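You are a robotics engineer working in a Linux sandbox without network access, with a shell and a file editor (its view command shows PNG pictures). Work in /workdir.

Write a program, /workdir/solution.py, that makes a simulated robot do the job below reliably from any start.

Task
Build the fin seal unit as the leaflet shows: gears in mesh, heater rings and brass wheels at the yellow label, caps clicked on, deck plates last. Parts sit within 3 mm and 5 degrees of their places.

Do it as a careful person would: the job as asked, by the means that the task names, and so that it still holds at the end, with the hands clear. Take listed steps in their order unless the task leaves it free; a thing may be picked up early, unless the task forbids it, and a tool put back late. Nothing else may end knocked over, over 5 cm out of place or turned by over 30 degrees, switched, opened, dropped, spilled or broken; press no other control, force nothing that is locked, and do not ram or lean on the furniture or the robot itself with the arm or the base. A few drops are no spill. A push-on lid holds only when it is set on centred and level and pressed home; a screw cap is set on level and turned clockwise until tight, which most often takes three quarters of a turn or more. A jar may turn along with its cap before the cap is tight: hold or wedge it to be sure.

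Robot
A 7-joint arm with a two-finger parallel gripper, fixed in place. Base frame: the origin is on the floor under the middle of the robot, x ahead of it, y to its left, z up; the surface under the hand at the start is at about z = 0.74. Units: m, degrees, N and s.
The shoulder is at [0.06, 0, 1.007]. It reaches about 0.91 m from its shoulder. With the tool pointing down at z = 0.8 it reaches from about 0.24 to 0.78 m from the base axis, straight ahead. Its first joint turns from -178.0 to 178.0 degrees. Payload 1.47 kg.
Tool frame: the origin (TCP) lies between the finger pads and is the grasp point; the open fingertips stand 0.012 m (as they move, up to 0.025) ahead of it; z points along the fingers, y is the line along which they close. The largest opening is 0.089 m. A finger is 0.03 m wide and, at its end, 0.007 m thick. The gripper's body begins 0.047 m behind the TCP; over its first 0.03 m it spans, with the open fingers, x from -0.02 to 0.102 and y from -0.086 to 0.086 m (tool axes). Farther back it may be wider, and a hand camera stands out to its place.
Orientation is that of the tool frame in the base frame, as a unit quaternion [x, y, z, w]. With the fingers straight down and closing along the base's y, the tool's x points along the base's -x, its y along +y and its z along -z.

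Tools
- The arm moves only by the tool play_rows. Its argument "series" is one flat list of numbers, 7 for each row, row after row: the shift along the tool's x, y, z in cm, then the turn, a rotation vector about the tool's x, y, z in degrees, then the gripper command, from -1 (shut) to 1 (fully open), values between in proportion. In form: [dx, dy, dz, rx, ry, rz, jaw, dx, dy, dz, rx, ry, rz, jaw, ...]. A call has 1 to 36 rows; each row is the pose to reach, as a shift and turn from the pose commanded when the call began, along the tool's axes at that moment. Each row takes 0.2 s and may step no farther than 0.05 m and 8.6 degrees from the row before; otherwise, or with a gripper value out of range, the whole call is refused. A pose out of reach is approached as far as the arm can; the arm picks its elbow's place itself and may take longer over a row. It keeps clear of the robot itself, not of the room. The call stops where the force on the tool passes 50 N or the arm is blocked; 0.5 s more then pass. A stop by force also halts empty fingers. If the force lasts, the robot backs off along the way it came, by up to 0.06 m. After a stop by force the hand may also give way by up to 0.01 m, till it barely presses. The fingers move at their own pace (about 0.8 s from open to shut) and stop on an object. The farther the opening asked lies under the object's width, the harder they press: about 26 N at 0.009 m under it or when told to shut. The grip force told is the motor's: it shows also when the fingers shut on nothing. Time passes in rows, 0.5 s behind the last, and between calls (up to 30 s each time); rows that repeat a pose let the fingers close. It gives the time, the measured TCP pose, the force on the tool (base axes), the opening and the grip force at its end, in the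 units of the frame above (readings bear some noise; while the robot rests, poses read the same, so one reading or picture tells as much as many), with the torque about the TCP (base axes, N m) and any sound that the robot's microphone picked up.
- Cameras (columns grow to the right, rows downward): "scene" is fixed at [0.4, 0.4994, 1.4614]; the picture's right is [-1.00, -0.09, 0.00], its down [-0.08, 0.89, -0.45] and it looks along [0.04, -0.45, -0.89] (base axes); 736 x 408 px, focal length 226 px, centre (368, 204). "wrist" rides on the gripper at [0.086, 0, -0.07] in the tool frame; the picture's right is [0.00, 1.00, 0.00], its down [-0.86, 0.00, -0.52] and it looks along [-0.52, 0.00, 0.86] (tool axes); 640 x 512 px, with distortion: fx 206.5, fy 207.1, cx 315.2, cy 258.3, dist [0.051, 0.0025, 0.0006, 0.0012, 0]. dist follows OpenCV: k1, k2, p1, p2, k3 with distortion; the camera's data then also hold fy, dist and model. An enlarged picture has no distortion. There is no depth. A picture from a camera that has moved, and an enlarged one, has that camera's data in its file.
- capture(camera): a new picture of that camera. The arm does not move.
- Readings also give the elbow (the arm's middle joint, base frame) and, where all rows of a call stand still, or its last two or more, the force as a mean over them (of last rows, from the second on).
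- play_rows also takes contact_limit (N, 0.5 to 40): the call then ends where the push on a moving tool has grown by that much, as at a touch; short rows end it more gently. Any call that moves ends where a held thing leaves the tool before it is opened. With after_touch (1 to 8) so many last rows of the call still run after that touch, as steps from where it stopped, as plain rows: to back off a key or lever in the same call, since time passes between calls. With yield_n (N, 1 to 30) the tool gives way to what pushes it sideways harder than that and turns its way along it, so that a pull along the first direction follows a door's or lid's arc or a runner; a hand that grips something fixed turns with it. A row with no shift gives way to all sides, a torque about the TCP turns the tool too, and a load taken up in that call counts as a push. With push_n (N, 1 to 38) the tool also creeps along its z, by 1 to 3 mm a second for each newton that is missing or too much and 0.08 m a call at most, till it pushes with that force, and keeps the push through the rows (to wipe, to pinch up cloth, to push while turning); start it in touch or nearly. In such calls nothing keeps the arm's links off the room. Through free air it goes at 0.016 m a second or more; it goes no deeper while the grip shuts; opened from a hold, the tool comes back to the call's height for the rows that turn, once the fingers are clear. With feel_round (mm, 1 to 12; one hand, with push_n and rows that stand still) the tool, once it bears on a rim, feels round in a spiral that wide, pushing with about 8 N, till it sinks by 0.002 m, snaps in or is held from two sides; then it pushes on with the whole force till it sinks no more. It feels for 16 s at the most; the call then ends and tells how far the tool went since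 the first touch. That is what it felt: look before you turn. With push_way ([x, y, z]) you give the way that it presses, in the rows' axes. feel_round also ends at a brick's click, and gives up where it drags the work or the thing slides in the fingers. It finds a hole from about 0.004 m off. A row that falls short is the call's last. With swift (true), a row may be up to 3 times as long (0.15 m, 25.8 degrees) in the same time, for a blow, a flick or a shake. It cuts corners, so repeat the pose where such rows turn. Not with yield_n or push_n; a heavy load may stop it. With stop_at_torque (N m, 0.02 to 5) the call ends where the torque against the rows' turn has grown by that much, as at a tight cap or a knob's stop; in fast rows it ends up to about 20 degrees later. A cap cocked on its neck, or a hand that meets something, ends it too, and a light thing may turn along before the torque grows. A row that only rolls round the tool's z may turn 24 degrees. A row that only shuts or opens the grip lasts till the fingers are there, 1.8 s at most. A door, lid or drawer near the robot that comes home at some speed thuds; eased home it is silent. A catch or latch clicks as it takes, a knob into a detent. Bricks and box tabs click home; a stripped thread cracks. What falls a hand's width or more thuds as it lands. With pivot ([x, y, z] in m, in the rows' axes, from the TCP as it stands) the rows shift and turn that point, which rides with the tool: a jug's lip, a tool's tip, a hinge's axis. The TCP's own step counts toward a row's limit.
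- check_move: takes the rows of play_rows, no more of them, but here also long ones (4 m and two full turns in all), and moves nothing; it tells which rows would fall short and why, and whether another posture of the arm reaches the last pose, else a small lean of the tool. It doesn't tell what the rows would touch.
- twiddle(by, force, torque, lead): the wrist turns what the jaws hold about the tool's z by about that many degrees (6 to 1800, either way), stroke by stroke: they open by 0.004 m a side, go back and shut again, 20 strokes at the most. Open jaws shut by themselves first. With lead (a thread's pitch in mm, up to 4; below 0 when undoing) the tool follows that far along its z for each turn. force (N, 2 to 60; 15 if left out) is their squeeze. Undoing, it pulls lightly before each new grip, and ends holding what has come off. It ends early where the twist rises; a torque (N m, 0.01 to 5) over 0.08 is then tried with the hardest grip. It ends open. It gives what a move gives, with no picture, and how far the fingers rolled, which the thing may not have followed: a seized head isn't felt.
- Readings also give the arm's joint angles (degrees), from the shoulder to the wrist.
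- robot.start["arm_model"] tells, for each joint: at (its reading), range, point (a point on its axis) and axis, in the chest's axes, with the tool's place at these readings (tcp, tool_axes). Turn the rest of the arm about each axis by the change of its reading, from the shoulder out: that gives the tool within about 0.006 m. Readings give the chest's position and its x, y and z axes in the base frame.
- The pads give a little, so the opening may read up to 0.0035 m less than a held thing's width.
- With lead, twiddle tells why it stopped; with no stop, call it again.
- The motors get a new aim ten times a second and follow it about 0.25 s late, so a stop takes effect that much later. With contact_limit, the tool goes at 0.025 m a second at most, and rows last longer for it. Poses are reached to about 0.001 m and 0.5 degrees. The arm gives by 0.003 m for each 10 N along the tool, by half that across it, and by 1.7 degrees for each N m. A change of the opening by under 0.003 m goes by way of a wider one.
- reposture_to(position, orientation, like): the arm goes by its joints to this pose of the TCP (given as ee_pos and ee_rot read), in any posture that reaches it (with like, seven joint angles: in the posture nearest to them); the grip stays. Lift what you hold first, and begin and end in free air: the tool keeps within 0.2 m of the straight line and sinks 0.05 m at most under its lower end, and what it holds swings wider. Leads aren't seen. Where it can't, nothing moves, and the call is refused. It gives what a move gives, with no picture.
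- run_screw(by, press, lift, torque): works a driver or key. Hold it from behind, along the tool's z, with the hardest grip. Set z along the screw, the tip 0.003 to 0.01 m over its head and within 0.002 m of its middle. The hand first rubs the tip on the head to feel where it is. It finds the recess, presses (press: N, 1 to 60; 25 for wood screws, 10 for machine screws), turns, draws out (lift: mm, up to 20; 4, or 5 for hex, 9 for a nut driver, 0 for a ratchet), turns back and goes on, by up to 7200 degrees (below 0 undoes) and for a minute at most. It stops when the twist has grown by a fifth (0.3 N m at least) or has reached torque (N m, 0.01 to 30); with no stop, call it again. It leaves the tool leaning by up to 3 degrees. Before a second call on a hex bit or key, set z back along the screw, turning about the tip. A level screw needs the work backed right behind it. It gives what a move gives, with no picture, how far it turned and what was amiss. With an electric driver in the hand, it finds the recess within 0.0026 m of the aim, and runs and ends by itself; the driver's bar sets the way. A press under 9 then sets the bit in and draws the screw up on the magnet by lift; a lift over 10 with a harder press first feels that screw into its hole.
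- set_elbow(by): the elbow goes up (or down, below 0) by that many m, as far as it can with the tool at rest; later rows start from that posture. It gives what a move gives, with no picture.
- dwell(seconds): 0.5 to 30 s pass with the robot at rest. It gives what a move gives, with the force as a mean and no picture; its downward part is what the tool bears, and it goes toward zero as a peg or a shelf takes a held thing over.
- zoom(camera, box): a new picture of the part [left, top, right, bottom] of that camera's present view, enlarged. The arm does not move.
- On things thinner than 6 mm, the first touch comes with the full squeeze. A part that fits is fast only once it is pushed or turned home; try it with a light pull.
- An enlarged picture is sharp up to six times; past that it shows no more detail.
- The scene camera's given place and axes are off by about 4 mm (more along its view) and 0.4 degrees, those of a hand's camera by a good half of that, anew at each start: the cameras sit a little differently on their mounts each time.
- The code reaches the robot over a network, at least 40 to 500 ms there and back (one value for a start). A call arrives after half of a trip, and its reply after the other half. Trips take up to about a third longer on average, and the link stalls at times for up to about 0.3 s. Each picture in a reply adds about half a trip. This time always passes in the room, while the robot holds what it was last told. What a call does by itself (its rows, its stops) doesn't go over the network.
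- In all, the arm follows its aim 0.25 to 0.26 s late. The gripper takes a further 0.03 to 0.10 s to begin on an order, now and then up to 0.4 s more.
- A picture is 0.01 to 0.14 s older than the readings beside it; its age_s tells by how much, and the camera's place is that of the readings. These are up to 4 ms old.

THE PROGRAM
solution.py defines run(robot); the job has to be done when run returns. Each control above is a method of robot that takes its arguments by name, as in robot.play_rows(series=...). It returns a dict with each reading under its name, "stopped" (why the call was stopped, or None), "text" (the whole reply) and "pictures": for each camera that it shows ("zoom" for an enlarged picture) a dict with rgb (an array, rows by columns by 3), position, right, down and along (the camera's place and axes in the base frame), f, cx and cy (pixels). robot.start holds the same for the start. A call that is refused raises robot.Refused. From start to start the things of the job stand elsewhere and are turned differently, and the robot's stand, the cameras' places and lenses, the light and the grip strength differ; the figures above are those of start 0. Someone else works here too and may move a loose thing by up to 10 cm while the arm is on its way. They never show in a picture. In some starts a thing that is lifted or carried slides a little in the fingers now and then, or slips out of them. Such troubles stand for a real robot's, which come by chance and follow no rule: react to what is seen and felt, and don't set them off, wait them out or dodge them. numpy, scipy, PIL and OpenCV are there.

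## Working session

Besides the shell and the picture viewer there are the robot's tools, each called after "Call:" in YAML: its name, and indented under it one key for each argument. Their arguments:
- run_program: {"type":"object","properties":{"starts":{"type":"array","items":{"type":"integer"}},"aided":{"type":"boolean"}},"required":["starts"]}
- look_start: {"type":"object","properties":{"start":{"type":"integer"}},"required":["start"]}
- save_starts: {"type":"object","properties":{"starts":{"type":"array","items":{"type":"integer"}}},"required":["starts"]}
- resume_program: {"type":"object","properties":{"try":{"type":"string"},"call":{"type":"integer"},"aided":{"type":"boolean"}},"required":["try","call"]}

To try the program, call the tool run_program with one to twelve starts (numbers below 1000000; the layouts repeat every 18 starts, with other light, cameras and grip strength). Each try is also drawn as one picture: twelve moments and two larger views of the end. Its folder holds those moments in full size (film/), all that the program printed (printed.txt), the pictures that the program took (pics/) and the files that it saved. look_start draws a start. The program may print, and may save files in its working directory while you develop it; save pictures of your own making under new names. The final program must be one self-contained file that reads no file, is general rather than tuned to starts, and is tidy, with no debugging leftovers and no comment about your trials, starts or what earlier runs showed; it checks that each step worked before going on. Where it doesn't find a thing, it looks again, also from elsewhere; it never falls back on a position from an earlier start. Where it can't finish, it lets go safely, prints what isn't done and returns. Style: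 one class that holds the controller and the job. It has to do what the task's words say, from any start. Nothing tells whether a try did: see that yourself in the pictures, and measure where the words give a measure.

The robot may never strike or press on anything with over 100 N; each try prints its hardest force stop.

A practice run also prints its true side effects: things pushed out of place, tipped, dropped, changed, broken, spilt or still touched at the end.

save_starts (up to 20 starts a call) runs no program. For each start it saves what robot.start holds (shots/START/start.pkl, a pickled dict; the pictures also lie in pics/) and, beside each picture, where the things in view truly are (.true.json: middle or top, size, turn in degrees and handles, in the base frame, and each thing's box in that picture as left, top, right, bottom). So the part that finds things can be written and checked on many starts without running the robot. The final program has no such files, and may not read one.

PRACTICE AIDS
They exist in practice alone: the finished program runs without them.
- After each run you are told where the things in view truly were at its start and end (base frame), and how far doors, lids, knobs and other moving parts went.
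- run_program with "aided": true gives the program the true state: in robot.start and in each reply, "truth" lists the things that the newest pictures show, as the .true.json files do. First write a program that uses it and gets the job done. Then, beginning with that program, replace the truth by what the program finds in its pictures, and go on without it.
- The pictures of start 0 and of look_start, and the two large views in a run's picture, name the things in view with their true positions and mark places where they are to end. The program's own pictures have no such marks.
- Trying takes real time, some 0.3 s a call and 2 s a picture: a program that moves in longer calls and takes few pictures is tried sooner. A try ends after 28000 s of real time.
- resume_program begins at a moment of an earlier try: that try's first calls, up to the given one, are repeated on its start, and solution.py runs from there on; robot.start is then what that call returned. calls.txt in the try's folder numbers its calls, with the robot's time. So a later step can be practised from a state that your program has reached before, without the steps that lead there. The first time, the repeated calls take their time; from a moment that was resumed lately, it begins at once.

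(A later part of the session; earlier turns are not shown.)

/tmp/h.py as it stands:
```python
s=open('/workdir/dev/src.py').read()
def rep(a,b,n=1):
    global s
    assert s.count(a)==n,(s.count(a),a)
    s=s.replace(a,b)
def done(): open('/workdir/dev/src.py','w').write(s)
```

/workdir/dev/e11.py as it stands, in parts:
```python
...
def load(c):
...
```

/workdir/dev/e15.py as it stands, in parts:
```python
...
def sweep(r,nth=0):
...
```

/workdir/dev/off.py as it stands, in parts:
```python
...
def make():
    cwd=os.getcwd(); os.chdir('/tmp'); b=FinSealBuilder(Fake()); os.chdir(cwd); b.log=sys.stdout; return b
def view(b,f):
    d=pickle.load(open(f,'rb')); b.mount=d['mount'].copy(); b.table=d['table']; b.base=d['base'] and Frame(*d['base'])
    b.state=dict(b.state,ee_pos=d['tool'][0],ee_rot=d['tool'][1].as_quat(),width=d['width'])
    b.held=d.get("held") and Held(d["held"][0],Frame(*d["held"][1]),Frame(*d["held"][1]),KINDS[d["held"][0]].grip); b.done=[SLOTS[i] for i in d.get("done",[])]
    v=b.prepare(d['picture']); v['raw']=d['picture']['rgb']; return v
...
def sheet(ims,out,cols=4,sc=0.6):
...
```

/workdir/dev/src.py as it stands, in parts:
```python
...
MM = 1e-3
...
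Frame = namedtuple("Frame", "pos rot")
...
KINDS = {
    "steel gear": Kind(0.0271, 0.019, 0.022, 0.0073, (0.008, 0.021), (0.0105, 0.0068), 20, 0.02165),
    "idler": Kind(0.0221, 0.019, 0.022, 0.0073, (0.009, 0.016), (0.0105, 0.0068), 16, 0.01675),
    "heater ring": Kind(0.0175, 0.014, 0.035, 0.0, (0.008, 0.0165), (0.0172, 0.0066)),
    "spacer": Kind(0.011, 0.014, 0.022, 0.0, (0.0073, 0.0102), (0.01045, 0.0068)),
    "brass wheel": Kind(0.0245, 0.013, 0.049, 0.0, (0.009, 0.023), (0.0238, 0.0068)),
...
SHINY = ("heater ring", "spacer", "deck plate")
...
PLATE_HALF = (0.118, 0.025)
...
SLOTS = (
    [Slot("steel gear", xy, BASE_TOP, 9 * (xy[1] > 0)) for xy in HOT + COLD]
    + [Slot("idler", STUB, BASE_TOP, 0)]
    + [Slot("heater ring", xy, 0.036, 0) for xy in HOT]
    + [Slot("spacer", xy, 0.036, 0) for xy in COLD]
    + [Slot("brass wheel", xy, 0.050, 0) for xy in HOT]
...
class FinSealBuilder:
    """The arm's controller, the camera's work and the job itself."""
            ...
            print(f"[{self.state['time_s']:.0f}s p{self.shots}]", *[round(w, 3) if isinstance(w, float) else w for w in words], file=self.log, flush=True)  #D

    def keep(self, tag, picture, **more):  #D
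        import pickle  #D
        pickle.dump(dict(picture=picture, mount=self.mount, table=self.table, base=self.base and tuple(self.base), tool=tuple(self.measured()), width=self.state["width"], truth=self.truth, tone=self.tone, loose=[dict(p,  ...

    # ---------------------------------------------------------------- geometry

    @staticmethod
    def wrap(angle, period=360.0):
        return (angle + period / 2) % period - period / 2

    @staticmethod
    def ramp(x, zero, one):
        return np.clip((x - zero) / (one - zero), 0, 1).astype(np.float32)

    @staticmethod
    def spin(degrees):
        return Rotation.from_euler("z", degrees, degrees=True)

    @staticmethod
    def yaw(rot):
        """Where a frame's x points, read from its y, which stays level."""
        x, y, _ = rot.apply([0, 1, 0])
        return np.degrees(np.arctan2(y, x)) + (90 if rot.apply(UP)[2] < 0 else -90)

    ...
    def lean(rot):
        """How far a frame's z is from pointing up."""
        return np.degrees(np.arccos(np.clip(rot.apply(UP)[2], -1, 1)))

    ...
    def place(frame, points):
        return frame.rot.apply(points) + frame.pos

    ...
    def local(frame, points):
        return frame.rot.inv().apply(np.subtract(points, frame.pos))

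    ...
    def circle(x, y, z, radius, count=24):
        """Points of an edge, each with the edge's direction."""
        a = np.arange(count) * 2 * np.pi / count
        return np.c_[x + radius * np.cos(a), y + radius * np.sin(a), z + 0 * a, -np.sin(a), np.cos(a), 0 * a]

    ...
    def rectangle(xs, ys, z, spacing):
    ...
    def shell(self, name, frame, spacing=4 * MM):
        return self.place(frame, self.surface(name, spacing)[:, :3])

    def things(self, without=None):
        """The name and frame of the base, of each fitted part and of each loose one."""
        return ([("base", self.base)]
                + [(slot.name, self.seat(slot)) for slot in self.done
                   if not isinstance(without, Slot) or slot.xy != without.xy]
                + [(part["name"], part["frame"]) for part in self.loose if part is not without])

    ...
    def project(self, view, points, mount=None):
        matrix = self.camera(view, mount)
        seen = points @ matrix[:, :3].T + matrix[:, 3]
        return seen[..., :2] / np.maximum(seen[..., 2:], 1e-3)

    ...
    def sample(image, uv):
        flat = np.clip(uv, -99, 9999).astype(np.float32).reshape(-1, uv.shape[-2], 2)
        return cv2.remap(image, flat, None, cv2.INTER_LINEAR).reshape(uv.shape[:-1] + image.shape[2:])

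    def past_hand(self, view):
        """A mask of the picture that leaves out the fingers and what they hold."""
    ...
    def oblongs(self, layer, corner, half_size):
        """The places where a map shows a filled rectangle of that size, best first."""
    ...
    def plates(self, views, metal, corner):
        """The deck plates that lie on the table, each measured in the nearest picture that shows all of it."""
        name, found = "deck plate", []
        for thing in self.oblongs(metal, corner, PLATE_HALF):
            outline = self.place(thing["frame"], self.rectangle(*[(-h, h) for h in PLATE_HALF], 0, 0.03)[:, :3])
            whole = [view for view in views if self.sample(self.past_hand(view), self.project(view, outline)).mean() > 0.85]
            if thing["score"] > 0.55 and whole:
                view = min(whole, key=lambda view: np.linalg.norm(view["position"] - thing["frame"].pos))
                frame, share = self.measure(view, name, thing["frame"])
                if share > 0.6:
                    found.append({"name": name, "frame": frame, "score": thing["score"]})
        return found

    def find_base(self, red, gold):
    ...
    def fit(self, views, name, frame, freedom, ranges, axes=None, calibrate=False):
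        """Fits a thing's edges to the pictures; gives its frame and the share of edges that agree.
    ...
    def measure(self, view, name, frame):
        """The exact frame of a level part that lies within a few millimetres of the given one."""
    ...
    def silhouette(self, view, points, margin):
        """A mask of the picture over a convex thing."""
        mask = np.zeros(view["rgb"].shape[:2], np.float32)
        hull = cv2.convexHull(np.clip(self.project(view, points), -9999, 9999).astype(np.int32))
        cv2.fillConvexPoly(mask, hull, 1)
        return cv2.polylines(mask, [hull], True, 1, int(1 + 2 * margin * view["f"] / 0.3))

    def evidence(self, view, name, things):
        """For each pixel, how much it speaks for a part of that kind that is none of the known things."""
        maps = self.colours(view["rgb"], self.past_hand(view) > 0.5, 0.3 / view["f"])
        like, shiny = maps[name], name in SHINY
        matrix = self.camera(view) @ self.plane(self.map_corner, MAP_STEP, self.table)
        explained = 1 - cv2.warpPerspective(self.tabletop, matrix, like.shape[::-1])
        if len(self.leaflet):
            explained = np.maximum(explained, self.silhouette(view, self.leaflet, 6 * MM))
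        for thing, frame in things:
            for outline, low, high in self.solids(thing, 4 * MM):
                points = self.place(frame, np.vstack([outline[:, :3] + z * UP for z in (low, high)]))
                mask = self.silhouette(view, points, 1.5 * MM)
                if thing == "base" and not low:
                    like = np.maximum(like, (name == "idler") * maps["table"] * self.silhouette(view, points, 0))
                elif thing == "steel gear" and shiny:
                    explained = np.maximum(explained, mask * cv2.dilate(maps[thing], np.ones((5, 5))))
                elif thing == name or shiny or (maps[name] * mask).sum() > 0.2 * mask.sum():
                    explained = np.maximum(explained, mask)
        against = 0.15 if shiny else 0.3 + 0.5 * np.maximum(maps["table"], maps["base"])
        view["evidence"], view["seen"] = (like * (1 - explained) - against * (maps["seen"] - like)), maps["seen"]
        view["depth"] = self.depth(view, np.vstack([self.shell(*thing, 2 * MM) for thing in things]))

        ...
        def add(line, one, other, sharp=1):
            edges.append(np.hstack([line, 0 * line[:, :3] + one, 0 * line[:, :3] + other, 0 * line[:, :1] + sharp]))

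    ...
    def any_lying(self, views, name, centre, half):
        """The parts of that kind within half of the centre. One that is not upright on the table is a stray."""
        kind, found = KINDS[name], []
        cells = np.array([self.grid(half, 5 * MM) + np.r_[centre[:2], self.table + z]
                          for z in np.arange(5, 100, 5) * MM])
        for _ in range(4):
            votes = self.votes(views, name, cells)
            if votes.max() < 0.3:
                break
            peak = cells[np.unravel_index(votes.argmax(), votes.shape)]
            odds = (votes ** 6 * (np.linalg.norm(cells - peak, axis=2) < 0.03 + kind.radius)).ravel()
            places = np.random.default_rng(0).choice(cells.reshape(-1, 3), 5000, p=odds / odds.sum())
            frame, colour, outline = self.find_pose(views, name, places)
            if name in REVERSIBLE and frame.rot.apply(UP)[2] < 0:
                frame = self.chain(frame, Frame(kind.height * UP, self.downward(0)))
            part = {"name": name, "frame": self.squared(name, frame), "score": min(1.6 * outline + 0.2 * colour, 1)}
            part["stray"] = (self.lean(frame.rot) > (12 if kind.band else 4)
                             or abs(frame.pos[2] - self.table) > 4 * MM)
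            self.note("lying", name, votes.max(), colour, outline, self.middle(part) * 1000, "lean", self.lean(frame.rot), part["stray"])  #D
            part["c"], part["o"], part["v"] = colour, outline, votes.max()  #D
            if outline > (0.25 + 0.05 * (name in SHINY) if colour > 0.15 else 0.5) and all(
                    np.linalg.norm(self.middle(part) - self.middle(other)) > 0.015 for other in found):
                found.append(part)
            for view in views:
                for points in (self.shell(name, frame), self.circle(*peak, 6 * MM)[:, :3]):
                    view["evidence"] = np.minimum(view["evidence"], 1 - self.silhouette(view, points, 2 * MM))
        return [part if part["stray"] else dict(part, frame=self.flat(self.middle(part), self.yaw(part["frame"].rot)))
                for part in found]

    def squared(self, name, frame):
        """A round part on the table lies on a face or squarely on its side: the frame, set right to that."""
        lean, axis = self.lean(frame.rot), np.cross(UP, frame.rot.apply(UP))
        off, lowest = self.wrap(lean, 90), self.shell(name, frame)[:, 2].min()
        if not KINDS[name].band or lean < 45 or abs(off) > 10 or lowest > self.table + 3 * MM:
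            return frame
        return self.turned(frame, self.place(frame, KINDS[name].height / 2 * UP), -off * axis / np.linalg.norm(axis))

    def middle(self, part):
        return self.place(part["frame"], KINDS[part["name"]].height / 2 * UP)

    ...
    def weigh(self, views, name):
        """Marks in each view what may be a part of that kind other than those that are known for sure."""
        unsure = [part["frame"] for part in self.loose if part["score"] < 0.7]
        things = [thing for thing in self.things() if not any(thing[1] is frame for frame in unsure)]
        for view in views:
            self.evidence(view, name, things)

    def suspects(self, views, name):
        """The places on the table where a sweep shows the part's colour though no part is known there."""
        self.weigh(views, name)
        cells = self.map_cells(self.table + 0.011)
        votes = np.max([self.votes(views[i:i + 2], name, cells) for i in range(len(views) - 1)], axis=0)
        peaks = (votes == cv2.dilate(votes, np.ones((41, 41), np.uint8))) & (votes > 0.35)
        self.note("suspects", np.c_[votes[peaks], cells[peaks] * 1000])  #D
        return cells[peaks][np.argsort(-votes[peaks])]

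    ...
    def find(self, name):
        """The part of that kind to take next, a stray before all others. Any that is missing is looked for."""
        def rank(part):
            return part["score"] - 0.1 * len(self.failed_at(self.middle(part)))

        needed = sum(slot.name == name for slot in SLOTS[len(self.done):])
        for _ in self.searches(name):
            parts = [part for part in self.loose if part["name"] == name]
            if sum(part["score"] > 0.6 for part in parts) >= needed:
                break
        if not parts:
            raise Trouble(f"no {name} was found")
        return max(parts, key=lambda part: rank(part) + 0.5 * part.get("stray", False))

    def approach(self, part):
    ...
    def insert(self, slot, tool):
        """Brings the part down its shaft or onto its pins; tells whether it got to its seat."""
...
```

```bash
cd /workdir && grep -nE "map|leaflet|calibr" runs/021_start77/log.txt | cut -c1-700; sed -n 30,50p runs/021_start77/log.txt | cut -c1-200; cat dev/sh.py; cat dev/e15.py; cat dev/e18.py; cat dev/off.py
```

```text
9:[15s p7] leaflet [440.  732.1] [732.  472.1] [0.66 0.75 0.  ]
10:[15s p7] map [('deck ', 0.88, 407, 335), ('steel', 1.0, 234, 408), ('steel', 1.0, 152, 516), ('steel', 1.0, 276, 496), ('steel', 1.0, 358, 547), ('brass', 1.0, 617, 100), ('brass', 0.99, 686, 251), ('green', 0.93, 576, 225), ('green', 0.93, 511, 166), ('heate', 1.0, 730, 46), ('heate', 1.0, 860, 108), ('idler', 0.89, 411, 656), ('space', 1.0, 164, 435), ('space', 1.0, 107, 670), ('cap', 0.99, 308, 710), ('cap', 0.98, 706, 336), ('cap', 0.97, 750, 278), ('cap', 0.95, 269, 602), ('brass', 0.5, 404, 201)]
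11:[54s p12] calibrated 0.682 [525.21 427.85 737.63] -53.712 [ 0.09 -0.19 -0.29] [ 0.26 -1.46  0.36]
12:[54s p12] map [('deck ', 0.89, 408, 337), ('steel', 1.0, 234, 410), ('steel', 1.0, 277, 498), ('steel', 1.0, 148, 516), ('steel', 1.0, 360, 550), ('brass', 1.0, 620, 100), ('brass', 0.99, 689, 251), ('green', 0.94, 513, 168), ('heate', 1.0, 864, 108), ('heate', 1.0, 732, 46), ('green', 0.92, 578, 226), ('idler', 0.89, 414, 658), ('space', 1.0, 164, 438), ('space', 1.0, 107, 672), ('cap', 0.99, 309, 712), ('cap', 0.98, 754, 280), ('cap', 0.97, 709, 337), ('cap', 0.95, 270, 605), ('brass', 0.49, 406, 202)]
elbow: [0.0843, 0.0555, 1.2989]
joints allow a turn about the tool's z of: [80.0, -260.0]
chest position: [-0.0, 0.0001, 1.0069]
chest axes: [[1.0, 0.0, 0.0], [0.0, 1.0, 0.0], [0.0, 0.0, 1.0]]
[87s p14] TROUBLE the steel gear slipped out of the fingers
[87s p14] == Slot(name='steel gear', xy=(0.045, -0.025), z=0.017, turn=0) 1
[101s p18] lying steel gear 0.8468713 0.87 0.355 [222.14 393.93 747.61] lean 3.646 False
[101s p18] lying steel gear 0.84617126 0.891 0.321 [275.98 497.36 748.97] lean 5.768 False
[101s p18] lying steel gear 0.8404733 0.858 0.306 [150.08 516.   749.09] lean 3.266 False
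[101s p18] lying steel gear 0.5168822 0.205 0.153 [ 75.87 437.09 757.49] lean 99.24 True
[101s p18] grasp way [90.  0.] rating 7.88 r 0.627
[101s p18] finger room [44.06 39.49 53.65 54.65 54.14 47.5  42.04]
[101s p18] grasp way [90.  0.] rating 7.88 r 0.627
[125s p19] sight [('steel', 0.99, 275, 498), ('steel', 0.98, 360, 548), ('idler', 0.66, 414, 659), ('cap', 0.9, 268, 604)]
[125s p19] grasp way [90.  0.] rating 8.0 r 0.625
[130s p20] measured steel gear 0.956 [359.17 548.46 737.63] 1.422 moved [-0.78  0.57  0.  ]
[136s p20] gripped 0.021 22.6 [0.7, 1.4, 0.8] [-0.01, -0.02, 0.02] [-0.49 -1.37  0.31]
[136s p20] place rating 6.652 39.523 0.604 [ 9.    9.    9.    8.89  7.51  6.99 20.  ] lean 0.003
[140s p21] base 0.66 [ 0.49 -0.37  0.  ] -0.072
[140s p21] place rating 6.803 39.523 0.604 [ 9.    9.    9.    8.89  7.51  6.99 20.  ] lean 0.003
[142s p22] hold 0.938 [-0.47 -0.9  -0.02] [ 0.    0.   -0.82] w 0.021
from off import *
run,tag=sys.argv[1:3]; cols=int(sys.argv[3]) if len(sys.argv)>3 else 5; sc=float(sys.argv[4]) if len(sys.argv)>4 else 0.5
fs=[]
for t in tag.split(','):
    if t[0].isdigit():
        a,_,b=t.partition('-'); fs+=[f for k in range(int(a),int(b or a)+1) for f in glob.glob(f'runs/{run}/v{k:03d}_*.pkl')]
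    else: fs+=sorted(glob.glob(f'runs/{run}/v*_{t}.pkl'))
sheet([(pickle.load(open(f,'rb'))['picture']['rgb'],os.path.basename(f)[:-4]) for f in fs],'pics/a.png',cols,sc)
from off import *
def sweep(r,nth=0):
    b=make(); b.log=io.StringIO(); fs=sorted(glob.glob(r+'/v*_view_at.pkl')); groups=[]
    for f in fs:
        n=int(os.path.basename(f)[1:4])
        if groups and n==groups[-1][-1][0]+1: groups[-1].append((n,f))
        else: groups.append([(n,f)])
    st=sorted(glob.glob(r+'/pics/000_wrist.png'))
    if st: b.tone=np.median(b.hue(np.array(Image.open(st[0]).convert('RGB'))[470:505,200:440]),axis=(0,1))+[0.06,0.16]
    views=[]
    for n,f in groups[min(nth,len(groups)-1)]:
        views.append(view(b,f))
    b.digest(views,b.base is None); return b,views
if __name__=='__main__':
    ims=[]
    for r in sorted(glob.glob('runs/'+sys.argv[1])):
        b,views=sweep(r); im=np.dstack([b.bare*200]*3).astype(np.uint8)
        if 1: im[...,2]=b.tabletop*255; print(r[-2:],' '.join(p['name'][:3]+'%d'%(100*p['score']) for p in b.loose),flush=True)
        else:
            rim=cv2.convexHull(cv2.findNonZero(b.bare.astype(np.uint8)))[:,0]; cv2.polylines(im,[rim],True,(255,0,0),2)
        ims.append((im[::-1].copy(),r[-7:]))
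    sheet(ims,'pics/a.png',4,0.62)
from e15 import *
# usage: run firstview name  -> hunts in 4 saved views and plans
r='runs/'+sys.argv[1]; name=sys.argv[3].replace('_',' '); b,_=sweep(r); 
for k0 in map(int,sys.argv[2].split(',')):
    vs=[view(b,glob.glob(f'{r}/v{k:03d}_*')[0]) for k in range(k0,k0+4)]
    gone=[s.name for s in b.done]; b.loose=[p for p in b.loose if p['name']!=name and p['name'] not in gone]
    c=np.mean([v['position'] for v in vs],0); b.log=sys.stdout; t=time.time(); b.weigh(vs,name); found=b.any_lying(vs,name,c,.16); print(time.time()-t)
    for p in found:
        if not p['stray']: continue
        print(b.local(b.base,b.middle(p))*1000, b.base.rot.inv().apply(p['frame'].rot.apply(UP)))
        t=time.time(); pin=b.choose_pinch(p); print('pinch',pin is not None,time.time()-t)
        def stop(*a): raise Trouble('stub')
        b.reach_in=stop
        try: b.nudge(p)
        except Trouble as e: print(e,time.time()-t)
        b.failures=[]
import sys,glob,pickle,time,json,os,io; sys.path.insert(0,'/workdir/dev')
from src import *
import src
from PIL import Image
class Fake:
    def __init__(s): s.start=pickle.load(open('/workdir/shots/0/start.pkl','rb'))
def make():
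    cwd=os.getcwd(); os.chdir('/tmp'); b=FinSealBuilder(Fake()); os.chdir(cwd); b.log=sys.stdout; return b
def view(b,f):
    d=pickle.load(open(f,'rb')); b.mount=d['mount'].copy(); b.table=d['table']; b.base=d['base'] and Frame(*d['base'])
    b.state=dict(b.state,ee_pos=d['tool'][0],ee_rot=d['tool'][1].as_quat(),width=d['width'])
    b.held=d.get("held") and Held(d["held"][0],Frame(*d["held"][1]),Frame(*d["held"][1]),KINDS[d["held"][0]].grip); b.done=[SLOTS[i] for i in d.get("done",[])]
    v=b.prepare(d['picture']); v['raw']=d['picture']['rgb']; return v
def draw(b,v,name,frame,gain=1):
    im=np.clip(v['raw'].astype(float)*gain,0,255).astype(np.uint8).copy(); e=b.visible(v,name,frame)
    for u in b.project(v,b.place(frame,e[:,:3])): cv2.circle(im,(int(round(u[0])),int(round(u[1]))),1,(0,255,0),-1)
    return im
def sheet(ims,out,cols=4,sc=0.6):
    w,h=int(640*sc),int(512*sc); rows=(len(ims)+cols-1)//cols; S=np.zeros((h*rows,w*cols,3),np.uint8)
    for i,im in enumerate(ims):
        t=None
        if isinstance(im,tuple): im,t=im
        k=min(w/im.shape[1],h/im.shape[0]); im=cv2.resize(im,None,fx=k,fy=k,interpolation=cv2.INTER_AREA)[:h,:w].copy()
        if t: cv2.putText(im,str(t),(3,13),0,0.45,(255,255,0),1)
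        S[(i//cols)*h:(i//cols)*h+im.shape[0],(i%cols)*w:(i%cols)*w+im.shape[1]]=im
    Image.fromarray(S).save(out)
```

```bash
cd /workdir && for r in runs/021_start* runs/016_start* runs/018* runs/020*; do echo $r $(grep -m2 "map" $r/log.txt | tail -1 | grep -o "'deck[^)]*" | tr '\n' ' '); done; python3 dev/sh.py 021_start77 62-65 2 0.9
```

```text
runs/021_start66 'deck ', 0.89, 541, -157 'deck ', 0.86, 427, -148
runs/021_start67 'deck ', 0.92, 576, -51 'deck ', 0.89, 492, -12
runs/021_start68 'deck ', 0.88, 379, -162 'deck ', 0.87, 467, -122
runs/021_start69 'deck ', 0.87, 473, -67 'deck ', 0.86, 386, -16
runs/021_start70 'deck ', 0.9, 481, -138 'deck ', 0.89, 391, -144
runs/021_start71 'deck ', 0.87, 379, -85 'deck ', 0.87, 508, -95
runs/021_start72 'deck ', 0.9, 476, 99 'deck ', 0.87, 393, 114
runs/021_start73 'deck ', 0.87, 475, -50 'deck ', 0.87, 385, -50
runs/021_start74 'deck ', 0.88, 447, -160 'deck ', 0.86, 531, -132
runs/021_start75 'deck ', 0.88, 497, 146 'deck ', 0.88, 443, 93
runs/021_start76 'deck ', 0.9, 469, -191 'deck ', 0.87, 375, -194
runs/021_start77 'deck ', 0.89, 408, 337
runs/016_start54 'deck ', 0.87, 472, 100 'deck ', 0.84, 392, 116
runs/016_start55 'deck ', 0.88, 476, -52 'deck ', 0.87, 388, -52
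runs/016_start56 'deck ', 0.89, 448, -160 'deck ', 0.87, 532, -132
runs/016_start57 'deck ', 0.89, 496, 144 'deck ', 0.87, 444, 92
runs/016_start58 'deck ', 0.89, 472, -192 'deck ', 0.89, 380, -196
runs/016_start59 'deck ', 0.93, 408, 336 'deck ', 0.88, 340, 268
runs/016_start60 'deck ', 0.9, 520, -84 'deck ', 0.87, 432, -24
runs/016_start61 'deck ', 0.87, 352, 312 'deck ', 0.85, 264, 260
runs/016_start62 'deck ', 0.87, 536, -44 'deck ', 0.86, 440, -52
runs/016_start63 'deck ', 0.89, 580, -84 'deck ', 0.88, 480, -40
runs/016_start64 'deck ', 0.89, 488, -12 'deck ', 0.83, 384, -8
runs/016_start65 'deck ', 0.9, 472, -80 'deck ', 0.84, 400, -112
runs/018_start1012 'deck ', 0.87, 378, -194 'deck ', 0.85, 471, -190
runs/018_start1013
runs/018_start1014 'deck ', 0.92, 521, -85 'deck ', 0.88, 433, -28
runs/018_start1015 'deck ', 0.89, 348, 314 'deck ', 0.86, 263, 259
runs/018_start1016 'deck ', 0.9, 538, -46 'deck ', 0.9, 440, -53
runs/018_start1017 'deck ', 0.9, 580, -86 'deck ', 0.88, 483, -42
runs/020_start1018 'deck ', 0.91, 490, -9 'deck ', 0.84, 383, -8
runs/020_start1019 'deck ', 0.9, 475, -82 'deck ', 0.86, 399, -114
runs/020_start1020 'deck ', 0.92, 541, -157 'deck ', 0.87, 427, -148
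runs/020_start1021 'deck ', 0.91, 576, -51 'deck ', 0.88, 491, -12
runs/020_start1023 'deck ', 0.88, 473, -65 'deck ', 0.86, 386, -14
runs/020_start1025 'deck ', 0.9, 506, -93 'deck ', 0.86, 377, -85
```

View /workdir/pics/a.png

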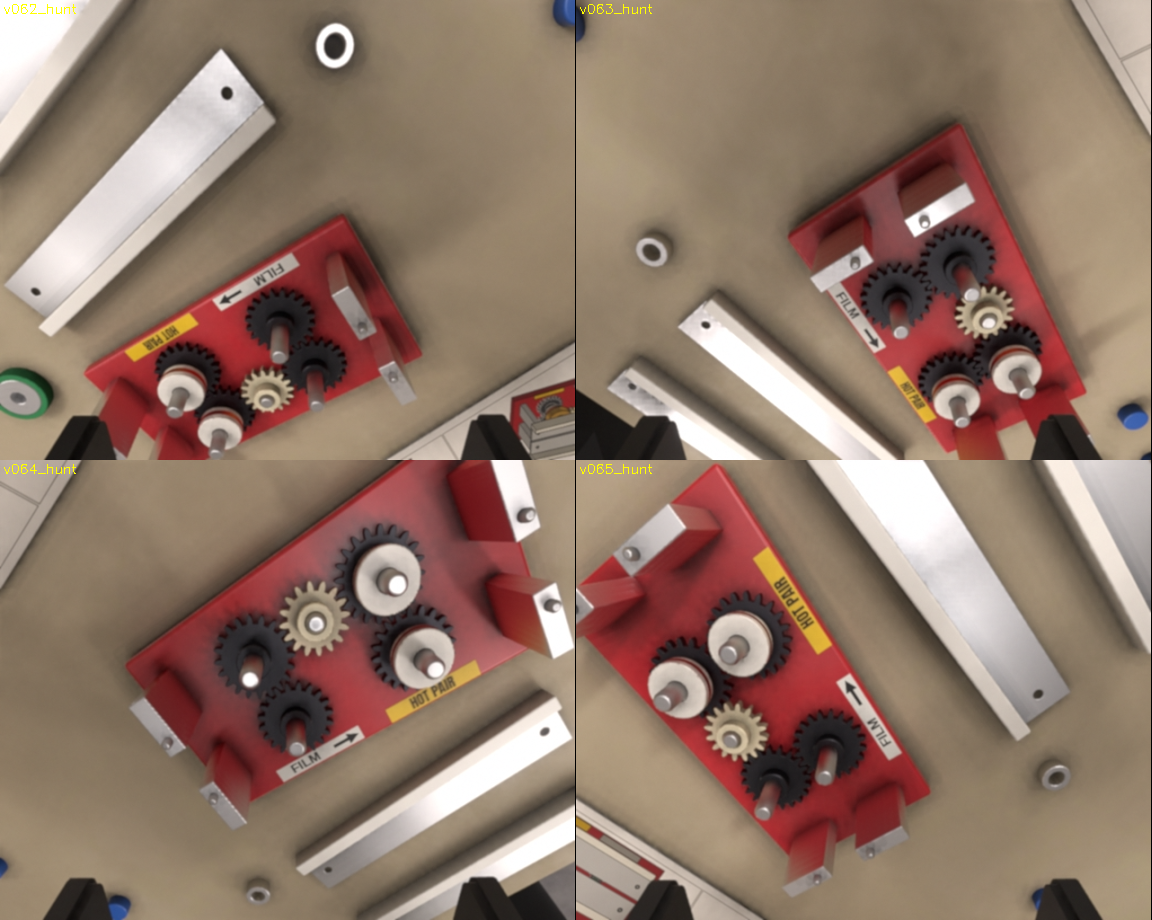

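```bash
cd /workdir && cat > dev/e25.py <<'E'
from e15 import *
def plates(self, views, metal, corner):
    name, found = "deck plate", []
    for thing in self.oblongs(metal, corner, PLATE_HALF):
        outline = self.place(thing["frame"], self.rectangle(*[(-h, h) for h in PLATE_HALF], 0, 0.03)[:, :3])
        sh=[round(float(self.sample(self.past_hand(view), self.project(view, outline)).mean()),2) for view in views]
        print(round(thing['score'],2),thing['frame'].pos*1000,self.yaw(thing['frame'].rot),sh,[round(self.measure(v,name,thing['frame'])[1],2) if s>0.5 else None for v,s in zip(views,sh)])
    Image.fromarray((metal*255).astype(np.uint8)[::-1]).save('pics/b.png')
    return found
FinSealBuilder.plates=plates
b,views=sweep('runs/'+sys.argv[1])
sheet([v['raw'] for v in views]+[np.array(Image.open('pics/b.png').convert('RGB'))],'pics/a.png',4,0.55)
E
python3 dev/e25.py 021_start77; head -20 runs/018_start1013/log.txt | cut -c1-200
```

```text
0.89 [404.2 335.9 740. ] -225.0 [0.55, 0.1, 1.0, 1.0, 0.6, 0.0, 0.0] [0.39, None, 0.88, 0.82, 0.84, None, None]
0.88 [336.2 267.9 740. ] -225.0 [0.7, 0.85, 1.0, 1.0, 0.7, 0.25, 0.0] [0.83, 0.69, 0.82, 0.53, 0.88, None, None]
0.52 [ 500.2 -748.1  740. ] -205.00000000000003 [0.0, 0.0, 0.0, 0.0, 0.0, 0.0, 0.86] [None, None, None, None, None, None, 0.14]
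0.51 [-55.8 527.9 740. ] -255.00000000000003 [1.0, 1.0, 0.0, 0.0, 0.0, 0.0, 0.0] [0.02, 0.04, None, None, None, None, None]
0.51 [836.2 527.9 740. ] 22.5 [0.0, 0.0, 0.5, 1.0, 0.15, 0.0, 0.0] [None, None, None, 0.38, None, None, None]
0.49 [856.2 587.9 740. ] -200.0 [0.0, 0.0, 0.0, 1.0, 0.0, 0.0, 0.0] [None, None, None, 0.07, None, None, None]
0.48 [1044.2 -432.1  740. ] -232.5 [0.0, 0.0, 0.0, 0.0, 0.0, 0.82, 0.0] [None, None, None, None, None, 0.05, None]
0.47 [ 960.2 -148.1  740. ] 47.5 [0.0, 0.0, 0.0, 0.0, 0.5, 0.95, 0.37] [None, None, None, None, None, 0.27, None]
0.47 [932.2 559.9 740. ] -200.0 [0.0, 0.0, 0.0, 1.0, 0.0, 0.0, 0.0] [None, None, None, 0.03, None, None, None]
0.47 [1032.2  503.9  740. ] -225.0 [0.0, 0.0, 0.0, 0.81, 0.0, 0.0, 0.0] [None, None, None, 0.28, None, None, None]
0.46 [ 80.2 355.9 740. ] 82.5 [1.0, 1.0, 0.9, 0.0, 0.0, 0.0, 0.0] [0.06, 0.02, 0.04, None, None, None, None]
0.44 [524.2 807.9 740. ] 47.5 [0.3, 0.0, 0.8, 0.0, 0.0, 0.0, 0.0] [None, None, 0.39, None, None, None, None]
0.43 [ 900.2 -212.1  740. ] 45.0 [0.0, 0.0, 0.0, 0.0, 0.65, 0.96, 0.6] [None, None, None, None, 0.32, 0.29, 0.4]
0.42 [-239.8  303.9  740. ] -252.5 [0.0, 0.9, 0.0, 0.0, 0.0, 0.0, 0.0] [None, 0.03, None, None, None, None, None]
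0.42 [976.2 795.9 740. ] 40.0 [0.0, 0.0, 0.97, 0.0, 0.0, 0.0, 0.0] [None, None, 0.12, None, None, None, None]
0.42 [-319.8  559.9  740. ] -252.5 [0.0, 1.0, 0.0, 0.0, 0.0, 0.0, 0.0] [None, 0.0, None, None, None, None, None]
0.41 [772.2 847.9 740. ] 2.5 [0.0, 0.0, 1.0, 0.0, 0.0, 0.0, 0.0] [None, None, 0.18, None, None, None, None]
0.41 [-303.8  507.9  740. ] -252.5 [0.0, 1.0, 0.0, 0.0, 0.0, 0.0, 0.0] [None, 0.01, None, None, None, None, None]
0.41 [676.2 551.9 740. ] -222.5 [0.39, 0.0, 0.9, 1.0, 0.2, 0.0, 0.0] [None, None, 0.43, 0.34, None, None, None]
[2s p0]    posture None [89.5, 20.2, 4.8, 72.2, -1.5, 87.8, -88.7]
```

```bash
cd /workdir && cat > dev/e26.py <<'E'
from off import *
b=make(); rows=[]
for r in sorted(sum([glob.glob('runs/'+g) for g in sys.argv[1:]],[])):
    seen=set()
    for f in sorted(glob.glob(r+'/v*.pkl')):
        d=pickle.load(open(f,'rb'))
        if 'loose' not in d or d['base'] is None: continue
        b.base=Frame(*d['base']); b.table=d['table']; b.done=[SLOTS[i] for i in d.get('done',[])]
        b.loose=[dict(p,frame=Frame(*p['frame'])) for p in d['loose']]
        for p in b.loose:
            if p.get('stray') and 'o' in p and (k:=round(p['o'],6)) not in seen:
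                seen.add(k); sh=b.shell(p['name'],p['frame'],2*MM)
                oth=np.vstack([b.shell(n,fr,2*MM) for n,fr in b.things(p) if not any(q['frame'] is fr and q['name']==p['name'] and q.get('stray') for q in b.loose)])
                low=sh[:,2].min()-b.table; near=cKDTree(oth).query(sh)[0].min()
                rows.append((min(low,near)*1000,r[5:],os.path.basename(f)[:4],p['name'],round(p['c'],2),round(p['o'],2),round(low*1000,1),round(near*1000,1),np.round(b.local(b.base,b.middle(p))*1000),round(b.lean(p['frame'].rot))))
rows.sort(key=lambda r:-r[0]); print(len(rows))
for r in rows:
    if r[0]>1.5 and 'start77' not in r[1]: print('%.1f'%r[0],*r[1:])
print([round(r[0]) for r in rows if 'start77' in r[1]])
print('low score'); 
for r in sorted(rows,key=lambda r:r[5]):
    if r[0]<=1.5 and r[5]<0.4 and 'start77' not in r[1]: print('%.1f'%r[0],*r[1:])
E
python3 dev/e26.py '021*' '020*' '018*' '016*' | cut -c1-130 | head -120
```

```text
254
74.7 020_start1023 v177 spacer 0.4 0.37 74.7 161.8 [-123.  227.   87.] 73
74.2 020_start1023 v219 spacer 0.4 0.37 74.2 162.5 [-123.  228.   87.] 72
72.8 020_start1023 v186 spacer 0.41 0.38 72.8 163.2 [-123.  230.   85.] 72
66.0 020_start1023 v210 spacer 0.43 0.35 66.0 164.9 [-118.  234.   78.] 74
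54.5 020_start1023 v194 spacer 0.42 0.35 54.5 162.4 [-118.  235.   67.] 72
53.8 020_start1023 v168 spacer 0.2 0.37 53.8 135.8 [-109.  207.   66.] 79
52.2 020_start1023 v181 spacer 0.18 0.31 52.2 134.0 [-115.  206.   65.] 70
51.8 020_start1023 v214 spacer 0.18 0.31 51.8 126.3 [-113.  198.   64.] 72
50.7 020_start1023 v190 spacer 0.2 0.3 50.7 162.0 [-119.  236.   63.] 71
50.2 020_start1023 v202 spacer 0.36 0.36 50.2 130.8 [-107.  203.   62.] 77
41.7 020_start1023 v172 spacer 0.17 0.33 41.7 136.8 [-113.  212.   54.] 73
38.9 020_start1023 v210 spacer 0.36 0.36 38.9 128.4 [-107.  204.   51.] 74
34.6 020_start1023 v177 spacer 0.38 0.34 34.6 131.7 [-107.  209.   47.] 73
34.1 020_start1023 v190 spacer 0.17 0.31 34.1 133.7 [-110.  211.   47.] 71
33.6 020_start1023 v219 spacer 0.38 0.33 33.6 132.5 [-107.  210.   46.] 72
31.9 020_start1023 v194 spacer 0.38 0.32 31.9 131.6 [-107.  209.   44.] 73
27.9 020_start1023 v202 spacer 0.42 0.31 27.9 192.2 [-111.  271.   40.] 77
8.5 020_start1023 v194 spacer 0.15 0.42 8.5 69.7 [-12. 145.  19.] 90
8.3 020_start1023 v181 spacer 0.18 0.32 8.3 122.8 [-99. 203.  21.] 71
3.8 020_start1023 v177 spacer 0.17 0.38 3.8 67.6 [-25. 144.  15.] 85
2.5 020_start1023 v190 spacer 0.19 0.35 2.5 123.7 [-97. 204.  15.] 71
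2.1 020_start1023 v202 spacer 0.19 0.34 2.1 62.3 [-72. 139.  13.] 90
2.0 020_start1023 v227 spacer 0.16 0.33 2.0 62.4 [-72. 139.  13.] 90
2.0 020_start1023 v186 spacer 0.18 0.34 2.0 61.9 [-72. 139.  13.] 90
1.9 020_start1023 v219 spacer 0.18 0.34 1.9 63.9 [-57. 140.  13.] 90
1.8 020_start1023 v219 spacer 0.16 0.38 1.8 68.7 [-21. 145.  13.] 90
[20, 16, 16, 16, 15, 15, 15, 15, 15, 15, 15, 15, 15, 15, 15, 15, 14, 14, 14, 14, 14, 14, 14, 14, 14, 14, 14, 14, 14, 14, 14, 14, 1
low score
0.1 020_start1018 v151 cap 0.37 0.26 15.5 0.1 [ 86. -38.  27.] 97
-0.7 020_start1023 v198 spacer 0.17 0.3 -0.7 61.9 [-72. 139.  11.] 78
0.4 020_start1023 v177 spacer 0.18 0.34 0.4 64.5 [-52. 141.  11.] 90
-0.3 020_start1019 v030 steel gear 0.71 0.34 -0.3 0.9 [-146.  -54.   19.] 24
1.0 020_start1023 v210 spacer 0.19 0.35 1.0 61.7 [-74. 138.  12.] 90
0.2 020_start1023 v194 spacer 0.18 0.35 0.2 65.9 [-42. 142.  11.] 90
0.1 020_start1018 v147 cap 0.43 0.35 16.8 0.1 [ 86. -37.  28.] 89
0.4 020_start1019 v221 green wheel 0.35 0.36 17.0 0.4 [  0. -10.  42.] 89
0.2 020_start1018 v039 steel gear 0.77 0.37 1.0 0.2 [185.  18.  14.] 8
0.4 020_start1025 v259 cap 0.57 0.38 14.5 0.4 [  8. -16.  26.] 94
0.3 020_start1019 v164 green wheel 0.32 0.39 17.1 0.3 [ 1. -9. 42.] 90
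0.3 018_start1014 v113 brass wheel 0.37 0.39 16.0 0.3 [ 91. -55.  41.] 90
0.3 018_start1014 v130 brass wheel 0.41 0.39 15.2 0.3 [95.  1. 41.] 76
0.3 020_start1019 v206 green wheel 0.37 0.39 16.8 0.3 [ 0. -9. 41.] 89
0.2 020_start1025 v223 cap 0.6 0.39 16.2 0.2 [  7. -15.  28.] 86
0.2 020_start1019 v173 green wheel 0.3 0.39 16.6 0.2 [ 1. -9. 41.] 89
0.1 020_start1019 v188 green wheel 0.4 0.39 16.2 0.1 [ -0. -10.  41.] 90
0.1 020_start1019 v177 green wheel 0.4 0.39 15.8 0.1 [ 1. -9. 40.] 89
```

```bash
cd /workdir && cat >> dev/e26.py <<'E'
print('low colour')
for r in sorted(rows,key=lambda r:r[4]):
    if r[0]<=4 and r[4]<0.3 and 'start77' not in r[1] and r[8][1]<135: print('%.1f'%r[0],*r[1:])
E
python3 dev/e26.py '021*' '020*' '018*' '016*' '014*' '013*'| cut -c1-130 | sed -n '/low colour/,$p'; python3 - <<'E'
import sys; sys.path.insert(0,'/workdir/dev')
from e15 import *
b,_=sweep('runs/020_start1023'); v=[view(b,f) for f in sorted(glob.glob('runs/020_start1023/v18[2-5]_*'))]
ims=[]
for x in v:
    b.evidence(x,'spacer',b.things()); im=x['raw'].copy()
    for u in b.project(x,b.leaflet): cv2.circle(im,(int(u[0]),int(u[1])),2,(0,255,0),-1)
    ims+=[im,(np.dstack([np.clip(x['evidence'],0,1)]*3)*255).astype(np.uint8)]
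sheet(ims,'pics/a.png',4,0.5)
E
```

```text
Traceback (most recent call last):
  File "/workdir/dev/e26.py", line 9, in <module>
    b.loose=[dict(p,frame=Frame(*p['frame'])) for p in d['loose']]
                                 ~^^^^^^^^^
TypeError: tuple indices must be integers or slices, not str
```

View /workdir/pics/a.png

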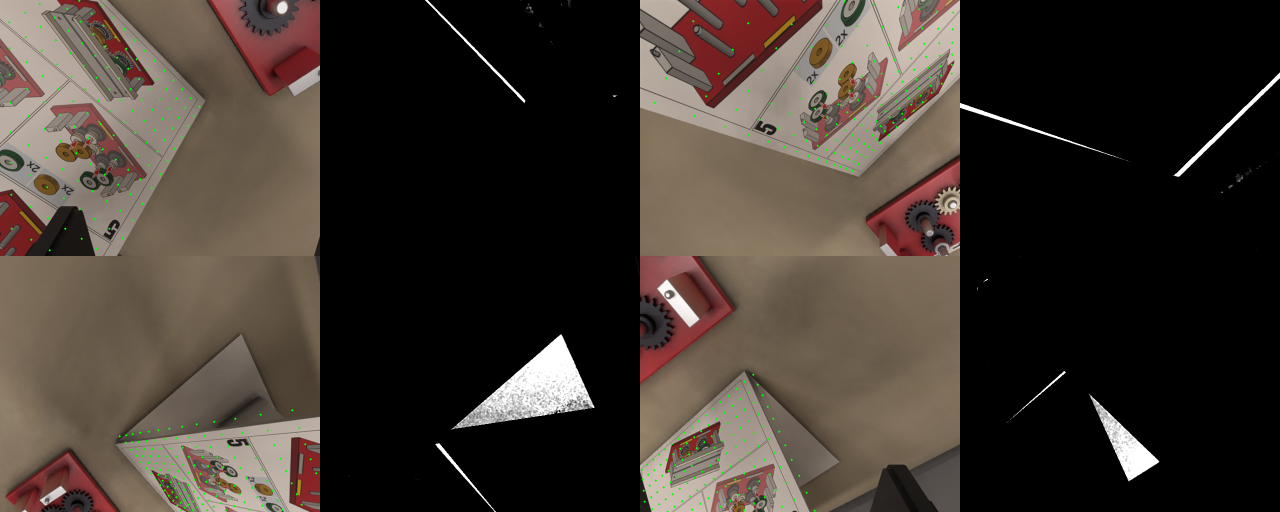

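```bash
cd /workdir && cp dev/src.py dev/src_v5.py && cat /tmp/h.py - > /tmp/p1.py <<'E'
rep('''        """The deck plates that lie on the table, each measured in the nearest picture that shows all of it."""
        name, found = "deck plate", []
        for thing in self.oblongs(metal, corner, PLATE_HALF):
            outline = self.place(thing["frame"], self.rectangle(*[(-h, h) for h in PLATE_HALF], 0, 0.03)[:, :3])
            whole = [view for view in views if self.sample(self.past_hand(view), self.project(view, outline)).mean() > 0.85]
            if thing["score"] > 0.55 and whole:
                view = min(whole, key=lambda view: np.linalg.norm(view["position"] - thing["frame"].pos))
                frame, share = self.measure(view, name, thing["frame"])
                if share > 0.6:
                    found.append({"name": name, "frame": frame, "score": thing["score"]})
        return found
''','''        """The deck plates that lie on the table, each measured in the picture that shows it best."""
        name, found = "deck plate", []
        for thing in self.oblongs(metal, corner, PLATE_HALF):
            outline = self.place(thing["frame"], self.rectangle(*[(-h, h) for h in PLATE_HALF], 0, 0.03)[:, :3])
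            fits = [self.measure(view, name, thing["frame"]) for view in views if thing["score"] > 0.55
                    and self.sample(self.past_hand(view), self.project(view, outline)).mean() > 0.85]
            frame, share = max(fits, key=lambda fit: fit[1], default=(None, 0))
            if share > 0.6:
                found.append({"name": name, "frame": frame, "score": thing["score"]})
        return found
''')
rep('''self.silhouette(view, self.leaflet, 6 * MM))
''','''self.silhouette(view, self.leaflet, 6 * MM))
        if shiny and KINDS[name].band:
            explained = np.maximum(explained, self.broad(like > 0.4, 0.02 * view["f"] / 0.3))
''')
rep('''    def evidence(self, view, name, things):''','''    @staticmethod
    def broad(mask, radius):
        """Those parts of a mask that a disc of that radius fits into."""
        mask = cv2.morphologyEx(mask.astype(np.uint8), cv2.MORPH_CLOSE, np.ones((5, 5), np.uint8))
        core = cv2.distanceTransform(mask, cv2.DIST_L2, 5) > radius
        return cv2.distanceTransform(np.uint8(~core), cv2.DIST_L2, 5) < 1.2 * radius

    def evidence(self, view, name, things):''')
rep('''            if outline > (0.25 + 0.05 * (name in SHINY) if colour > 0.15 else 0.5) and all(
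                    np.linalg.norm(self.middle(part) - self.middle(other)) > 0.015 for other in found):
                found.append(part)
''','''            if outline > (0.25 + 0.05 * (name in SHINY) if colour > 0.2 else 0.5) and self.is_borne(part, found) and all(
                    np.linalg.norm(self.middle(part) - self.middle(other)) > 0.015 for other in found):
                found.append(part)
''')
rep('''    def squared(self, name, frame):''','''    def is_borne(self, part, others):
        """Whether the part rests on the table or on something else."""
        shell = self.shell(part["name"], part["frame"])
        things = self.things() + [(other["name"], other["frame"]) for other in others]
        gap = cKDTree(np.vstack([self.shell(*thing) for thing in things])).query(shell)[0].min()
        return min(gap, shell[:, 2].min() - self.table) < 6 * MM

    def squared(self, name, frame):''')
rep('''        return max(parts, key=lambda part: rank(part) + 0.5 * part.get("stray", False))
''','''        return max(sorted(parts, key=rank)[-needed:], key=lambda part: rank(part) + 0.5 * part.get("stray", False))
''')
rep('''        peaks = (votes == cv2.dilate(votes, np.ones((41, 41), np.uint8))) & (votes > 0.35)
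''','''        votes *= cv2.erode(self.tabletop, np.ones((7, 7), np.uint8))
        peaks = (votes == cv2.dilate(votes, np.ones((41, 41), np.uint8))) & (votes > 0.35)
''')
done()
E
python3 /tmp/p1.py
cat > dev/e27.py <<'E'
from e15 import *
# usage: run name firstviews [half] : re-run hunts with the loose list of that time
r='runs/'+sys.argv[1]; name=sys.argv[2].replace('_',' '); b,_=sweep(r); half=float(sys.argv[4]) if len(sys.argv)>4 else .16
for k0 in map(int,sys.argv[3].split(',')):
    fs=[glob.glob(f'{r}/v{k:03d}_*')[0] for k in range(k0,k0+4)]
    vs=[view(b,f) for f in fs]; d=pickle.load(open(fs[0],'rb'))
    b.loose=[dict(p,frame=Frame(*p['frame'])) for p in d['loose'] if p['name']!=name]
    c=np.mean([v['position'] for v in vs],0); b.log=sys.stdout; t=time.time(); b.weigh(vs,name); found=b.any_lying(vs,name,c,half); print(k0,[(np.round(b.middle(p)*1000),round(p['score'],2),p['stray']) for p in found],round(time.time()-t))
E
python3 dev/e27.py 021_start77 spacer 62,71 & python3 dev/e27.py 020_start1023 spacer 182,173 0.09; wait; python3 dev/e26.py '021*' '020*' '018*' '016*' | cut -c1-130 | sed -n '/low colour/,$p'
```

```text
[0s p0] lying spacer 0.781065 0.392 0.632 [300.49 469.11 746.25] lean 4.855 False
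[0s p0] lying spacer 0.43247986 0.117 0.415 [758.35 -36.08 757.98] lean 89.936 True
[0s p0] lying spacer 0.5908404 0.427 0.323 [302.43 325.76 753.09] lean 72.891 True
182 [] 11
[0s p0] lying spacer 0.458764 0.127 0.416 [758.12 -36.38 757.74] lean 89.674 True
[0s p0] lying spacer 0.53362036 0.287 0.294 [281.51 340.71 755.2 ] lean 46.649 True
[0s p0] lying spacer 0.32858235 0.038 0.389 [758.65 -23.53 754.4 ] lean 84.826 True
173 [] 21
[0s p0] lying spacer 0.41990042 0.221 0.331 [329.29 300.45 754.68] lean 72.885 True
62 [(array([300., 469., 745.]), 1, np.False_), (array([302., 326., 753.]), 0.6, np.True_), (array([329., 300., 755.]), 0.57, np.True_)] 38
[0s p0] lying spacer 0.78849113 0.423 0.633 [236.39 516.1  746.2 ] lean 8.786 False
[0s p0] lying spacer 0.78310525 0.409 0.617 [105.05 669.2  746.59] lean 2.826 False
[0s p0] lying spacer 0.5874002 0.314 0.408 [ 83.1  630.53 749.3 ] lean 71.319 True
[0s p0] lying spacer 0.49950016 0.319 0.32 [156.89 600.24 788.18] lean 72.524 True
71 [(array([236., 516., 745.]), 1, np.False_), (array([105., 669., 745.]), 1, np.False_), (array([ 83., 631., 749.]), 0.72, np.True_)] 20
low colour
0.5 020_start1019 v140 green wheel 0.12 0.56 17.6 0.5 [-11.   9.  39.] 44
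1.0 018_start1014 v081 spacer 0.15 0.64 25.3 1.0 [-65. -11.  33.] 2
0.4 020_start1019 v144 green wheel 0.18 0.54 17.2 0.4 [-11.   9.  39.] 44
0.3 020_start1020 v118 spacer 0.2 0.59 17.2 0.3 [ 79. -54.  24.] 1
0.3 020_start1020 v110 spacer 0.2 0.58 16.6 0.3 [ 79. -54.  24.] 4
0.1 020_start1020 v102 spacer 0.2 0.58 16.6 0.1 [ 78. -54.  24.] 2
0.1 020_start1020 v106 spacer 0.22 0.57 16.3 0.1 [ 79. -54.  25.] 11
1.2 020_start1020 v098 spacer 0.23 0.62 18.1 1.2 [ 78. -54.  26.] 4
0.2 020_start1020 v191 cap 0.23 0.54 79.8 0.2 [106. -36.  87.] 2
0.2 020_start1019 v183 green wheel 0.23 0.41 16.5 0.2 [  0. -10.  41.] 89
0.3 020_start1020 v114 spacer 0.24 0.57 16.6 0.3 [ 79. -54.  25.] 10
0.6 020_start1019 v216 green wheel 0.26 0.42 16.5 0.6 [  0. -12.  41.] 88
0.7 018_start1014 v085 spacer 0.27 0.65 24.9 0.7 [-65. -10.  32.] 2
0.2 018_start1016 v089 spacer 0.27 0.5 16.9 0.2 [-122.    0.   24.] 2
1.0 018_start1016 v085 spacer 0.29 0.47 17.9 1.0 [-122.    0.   25.] 2
```

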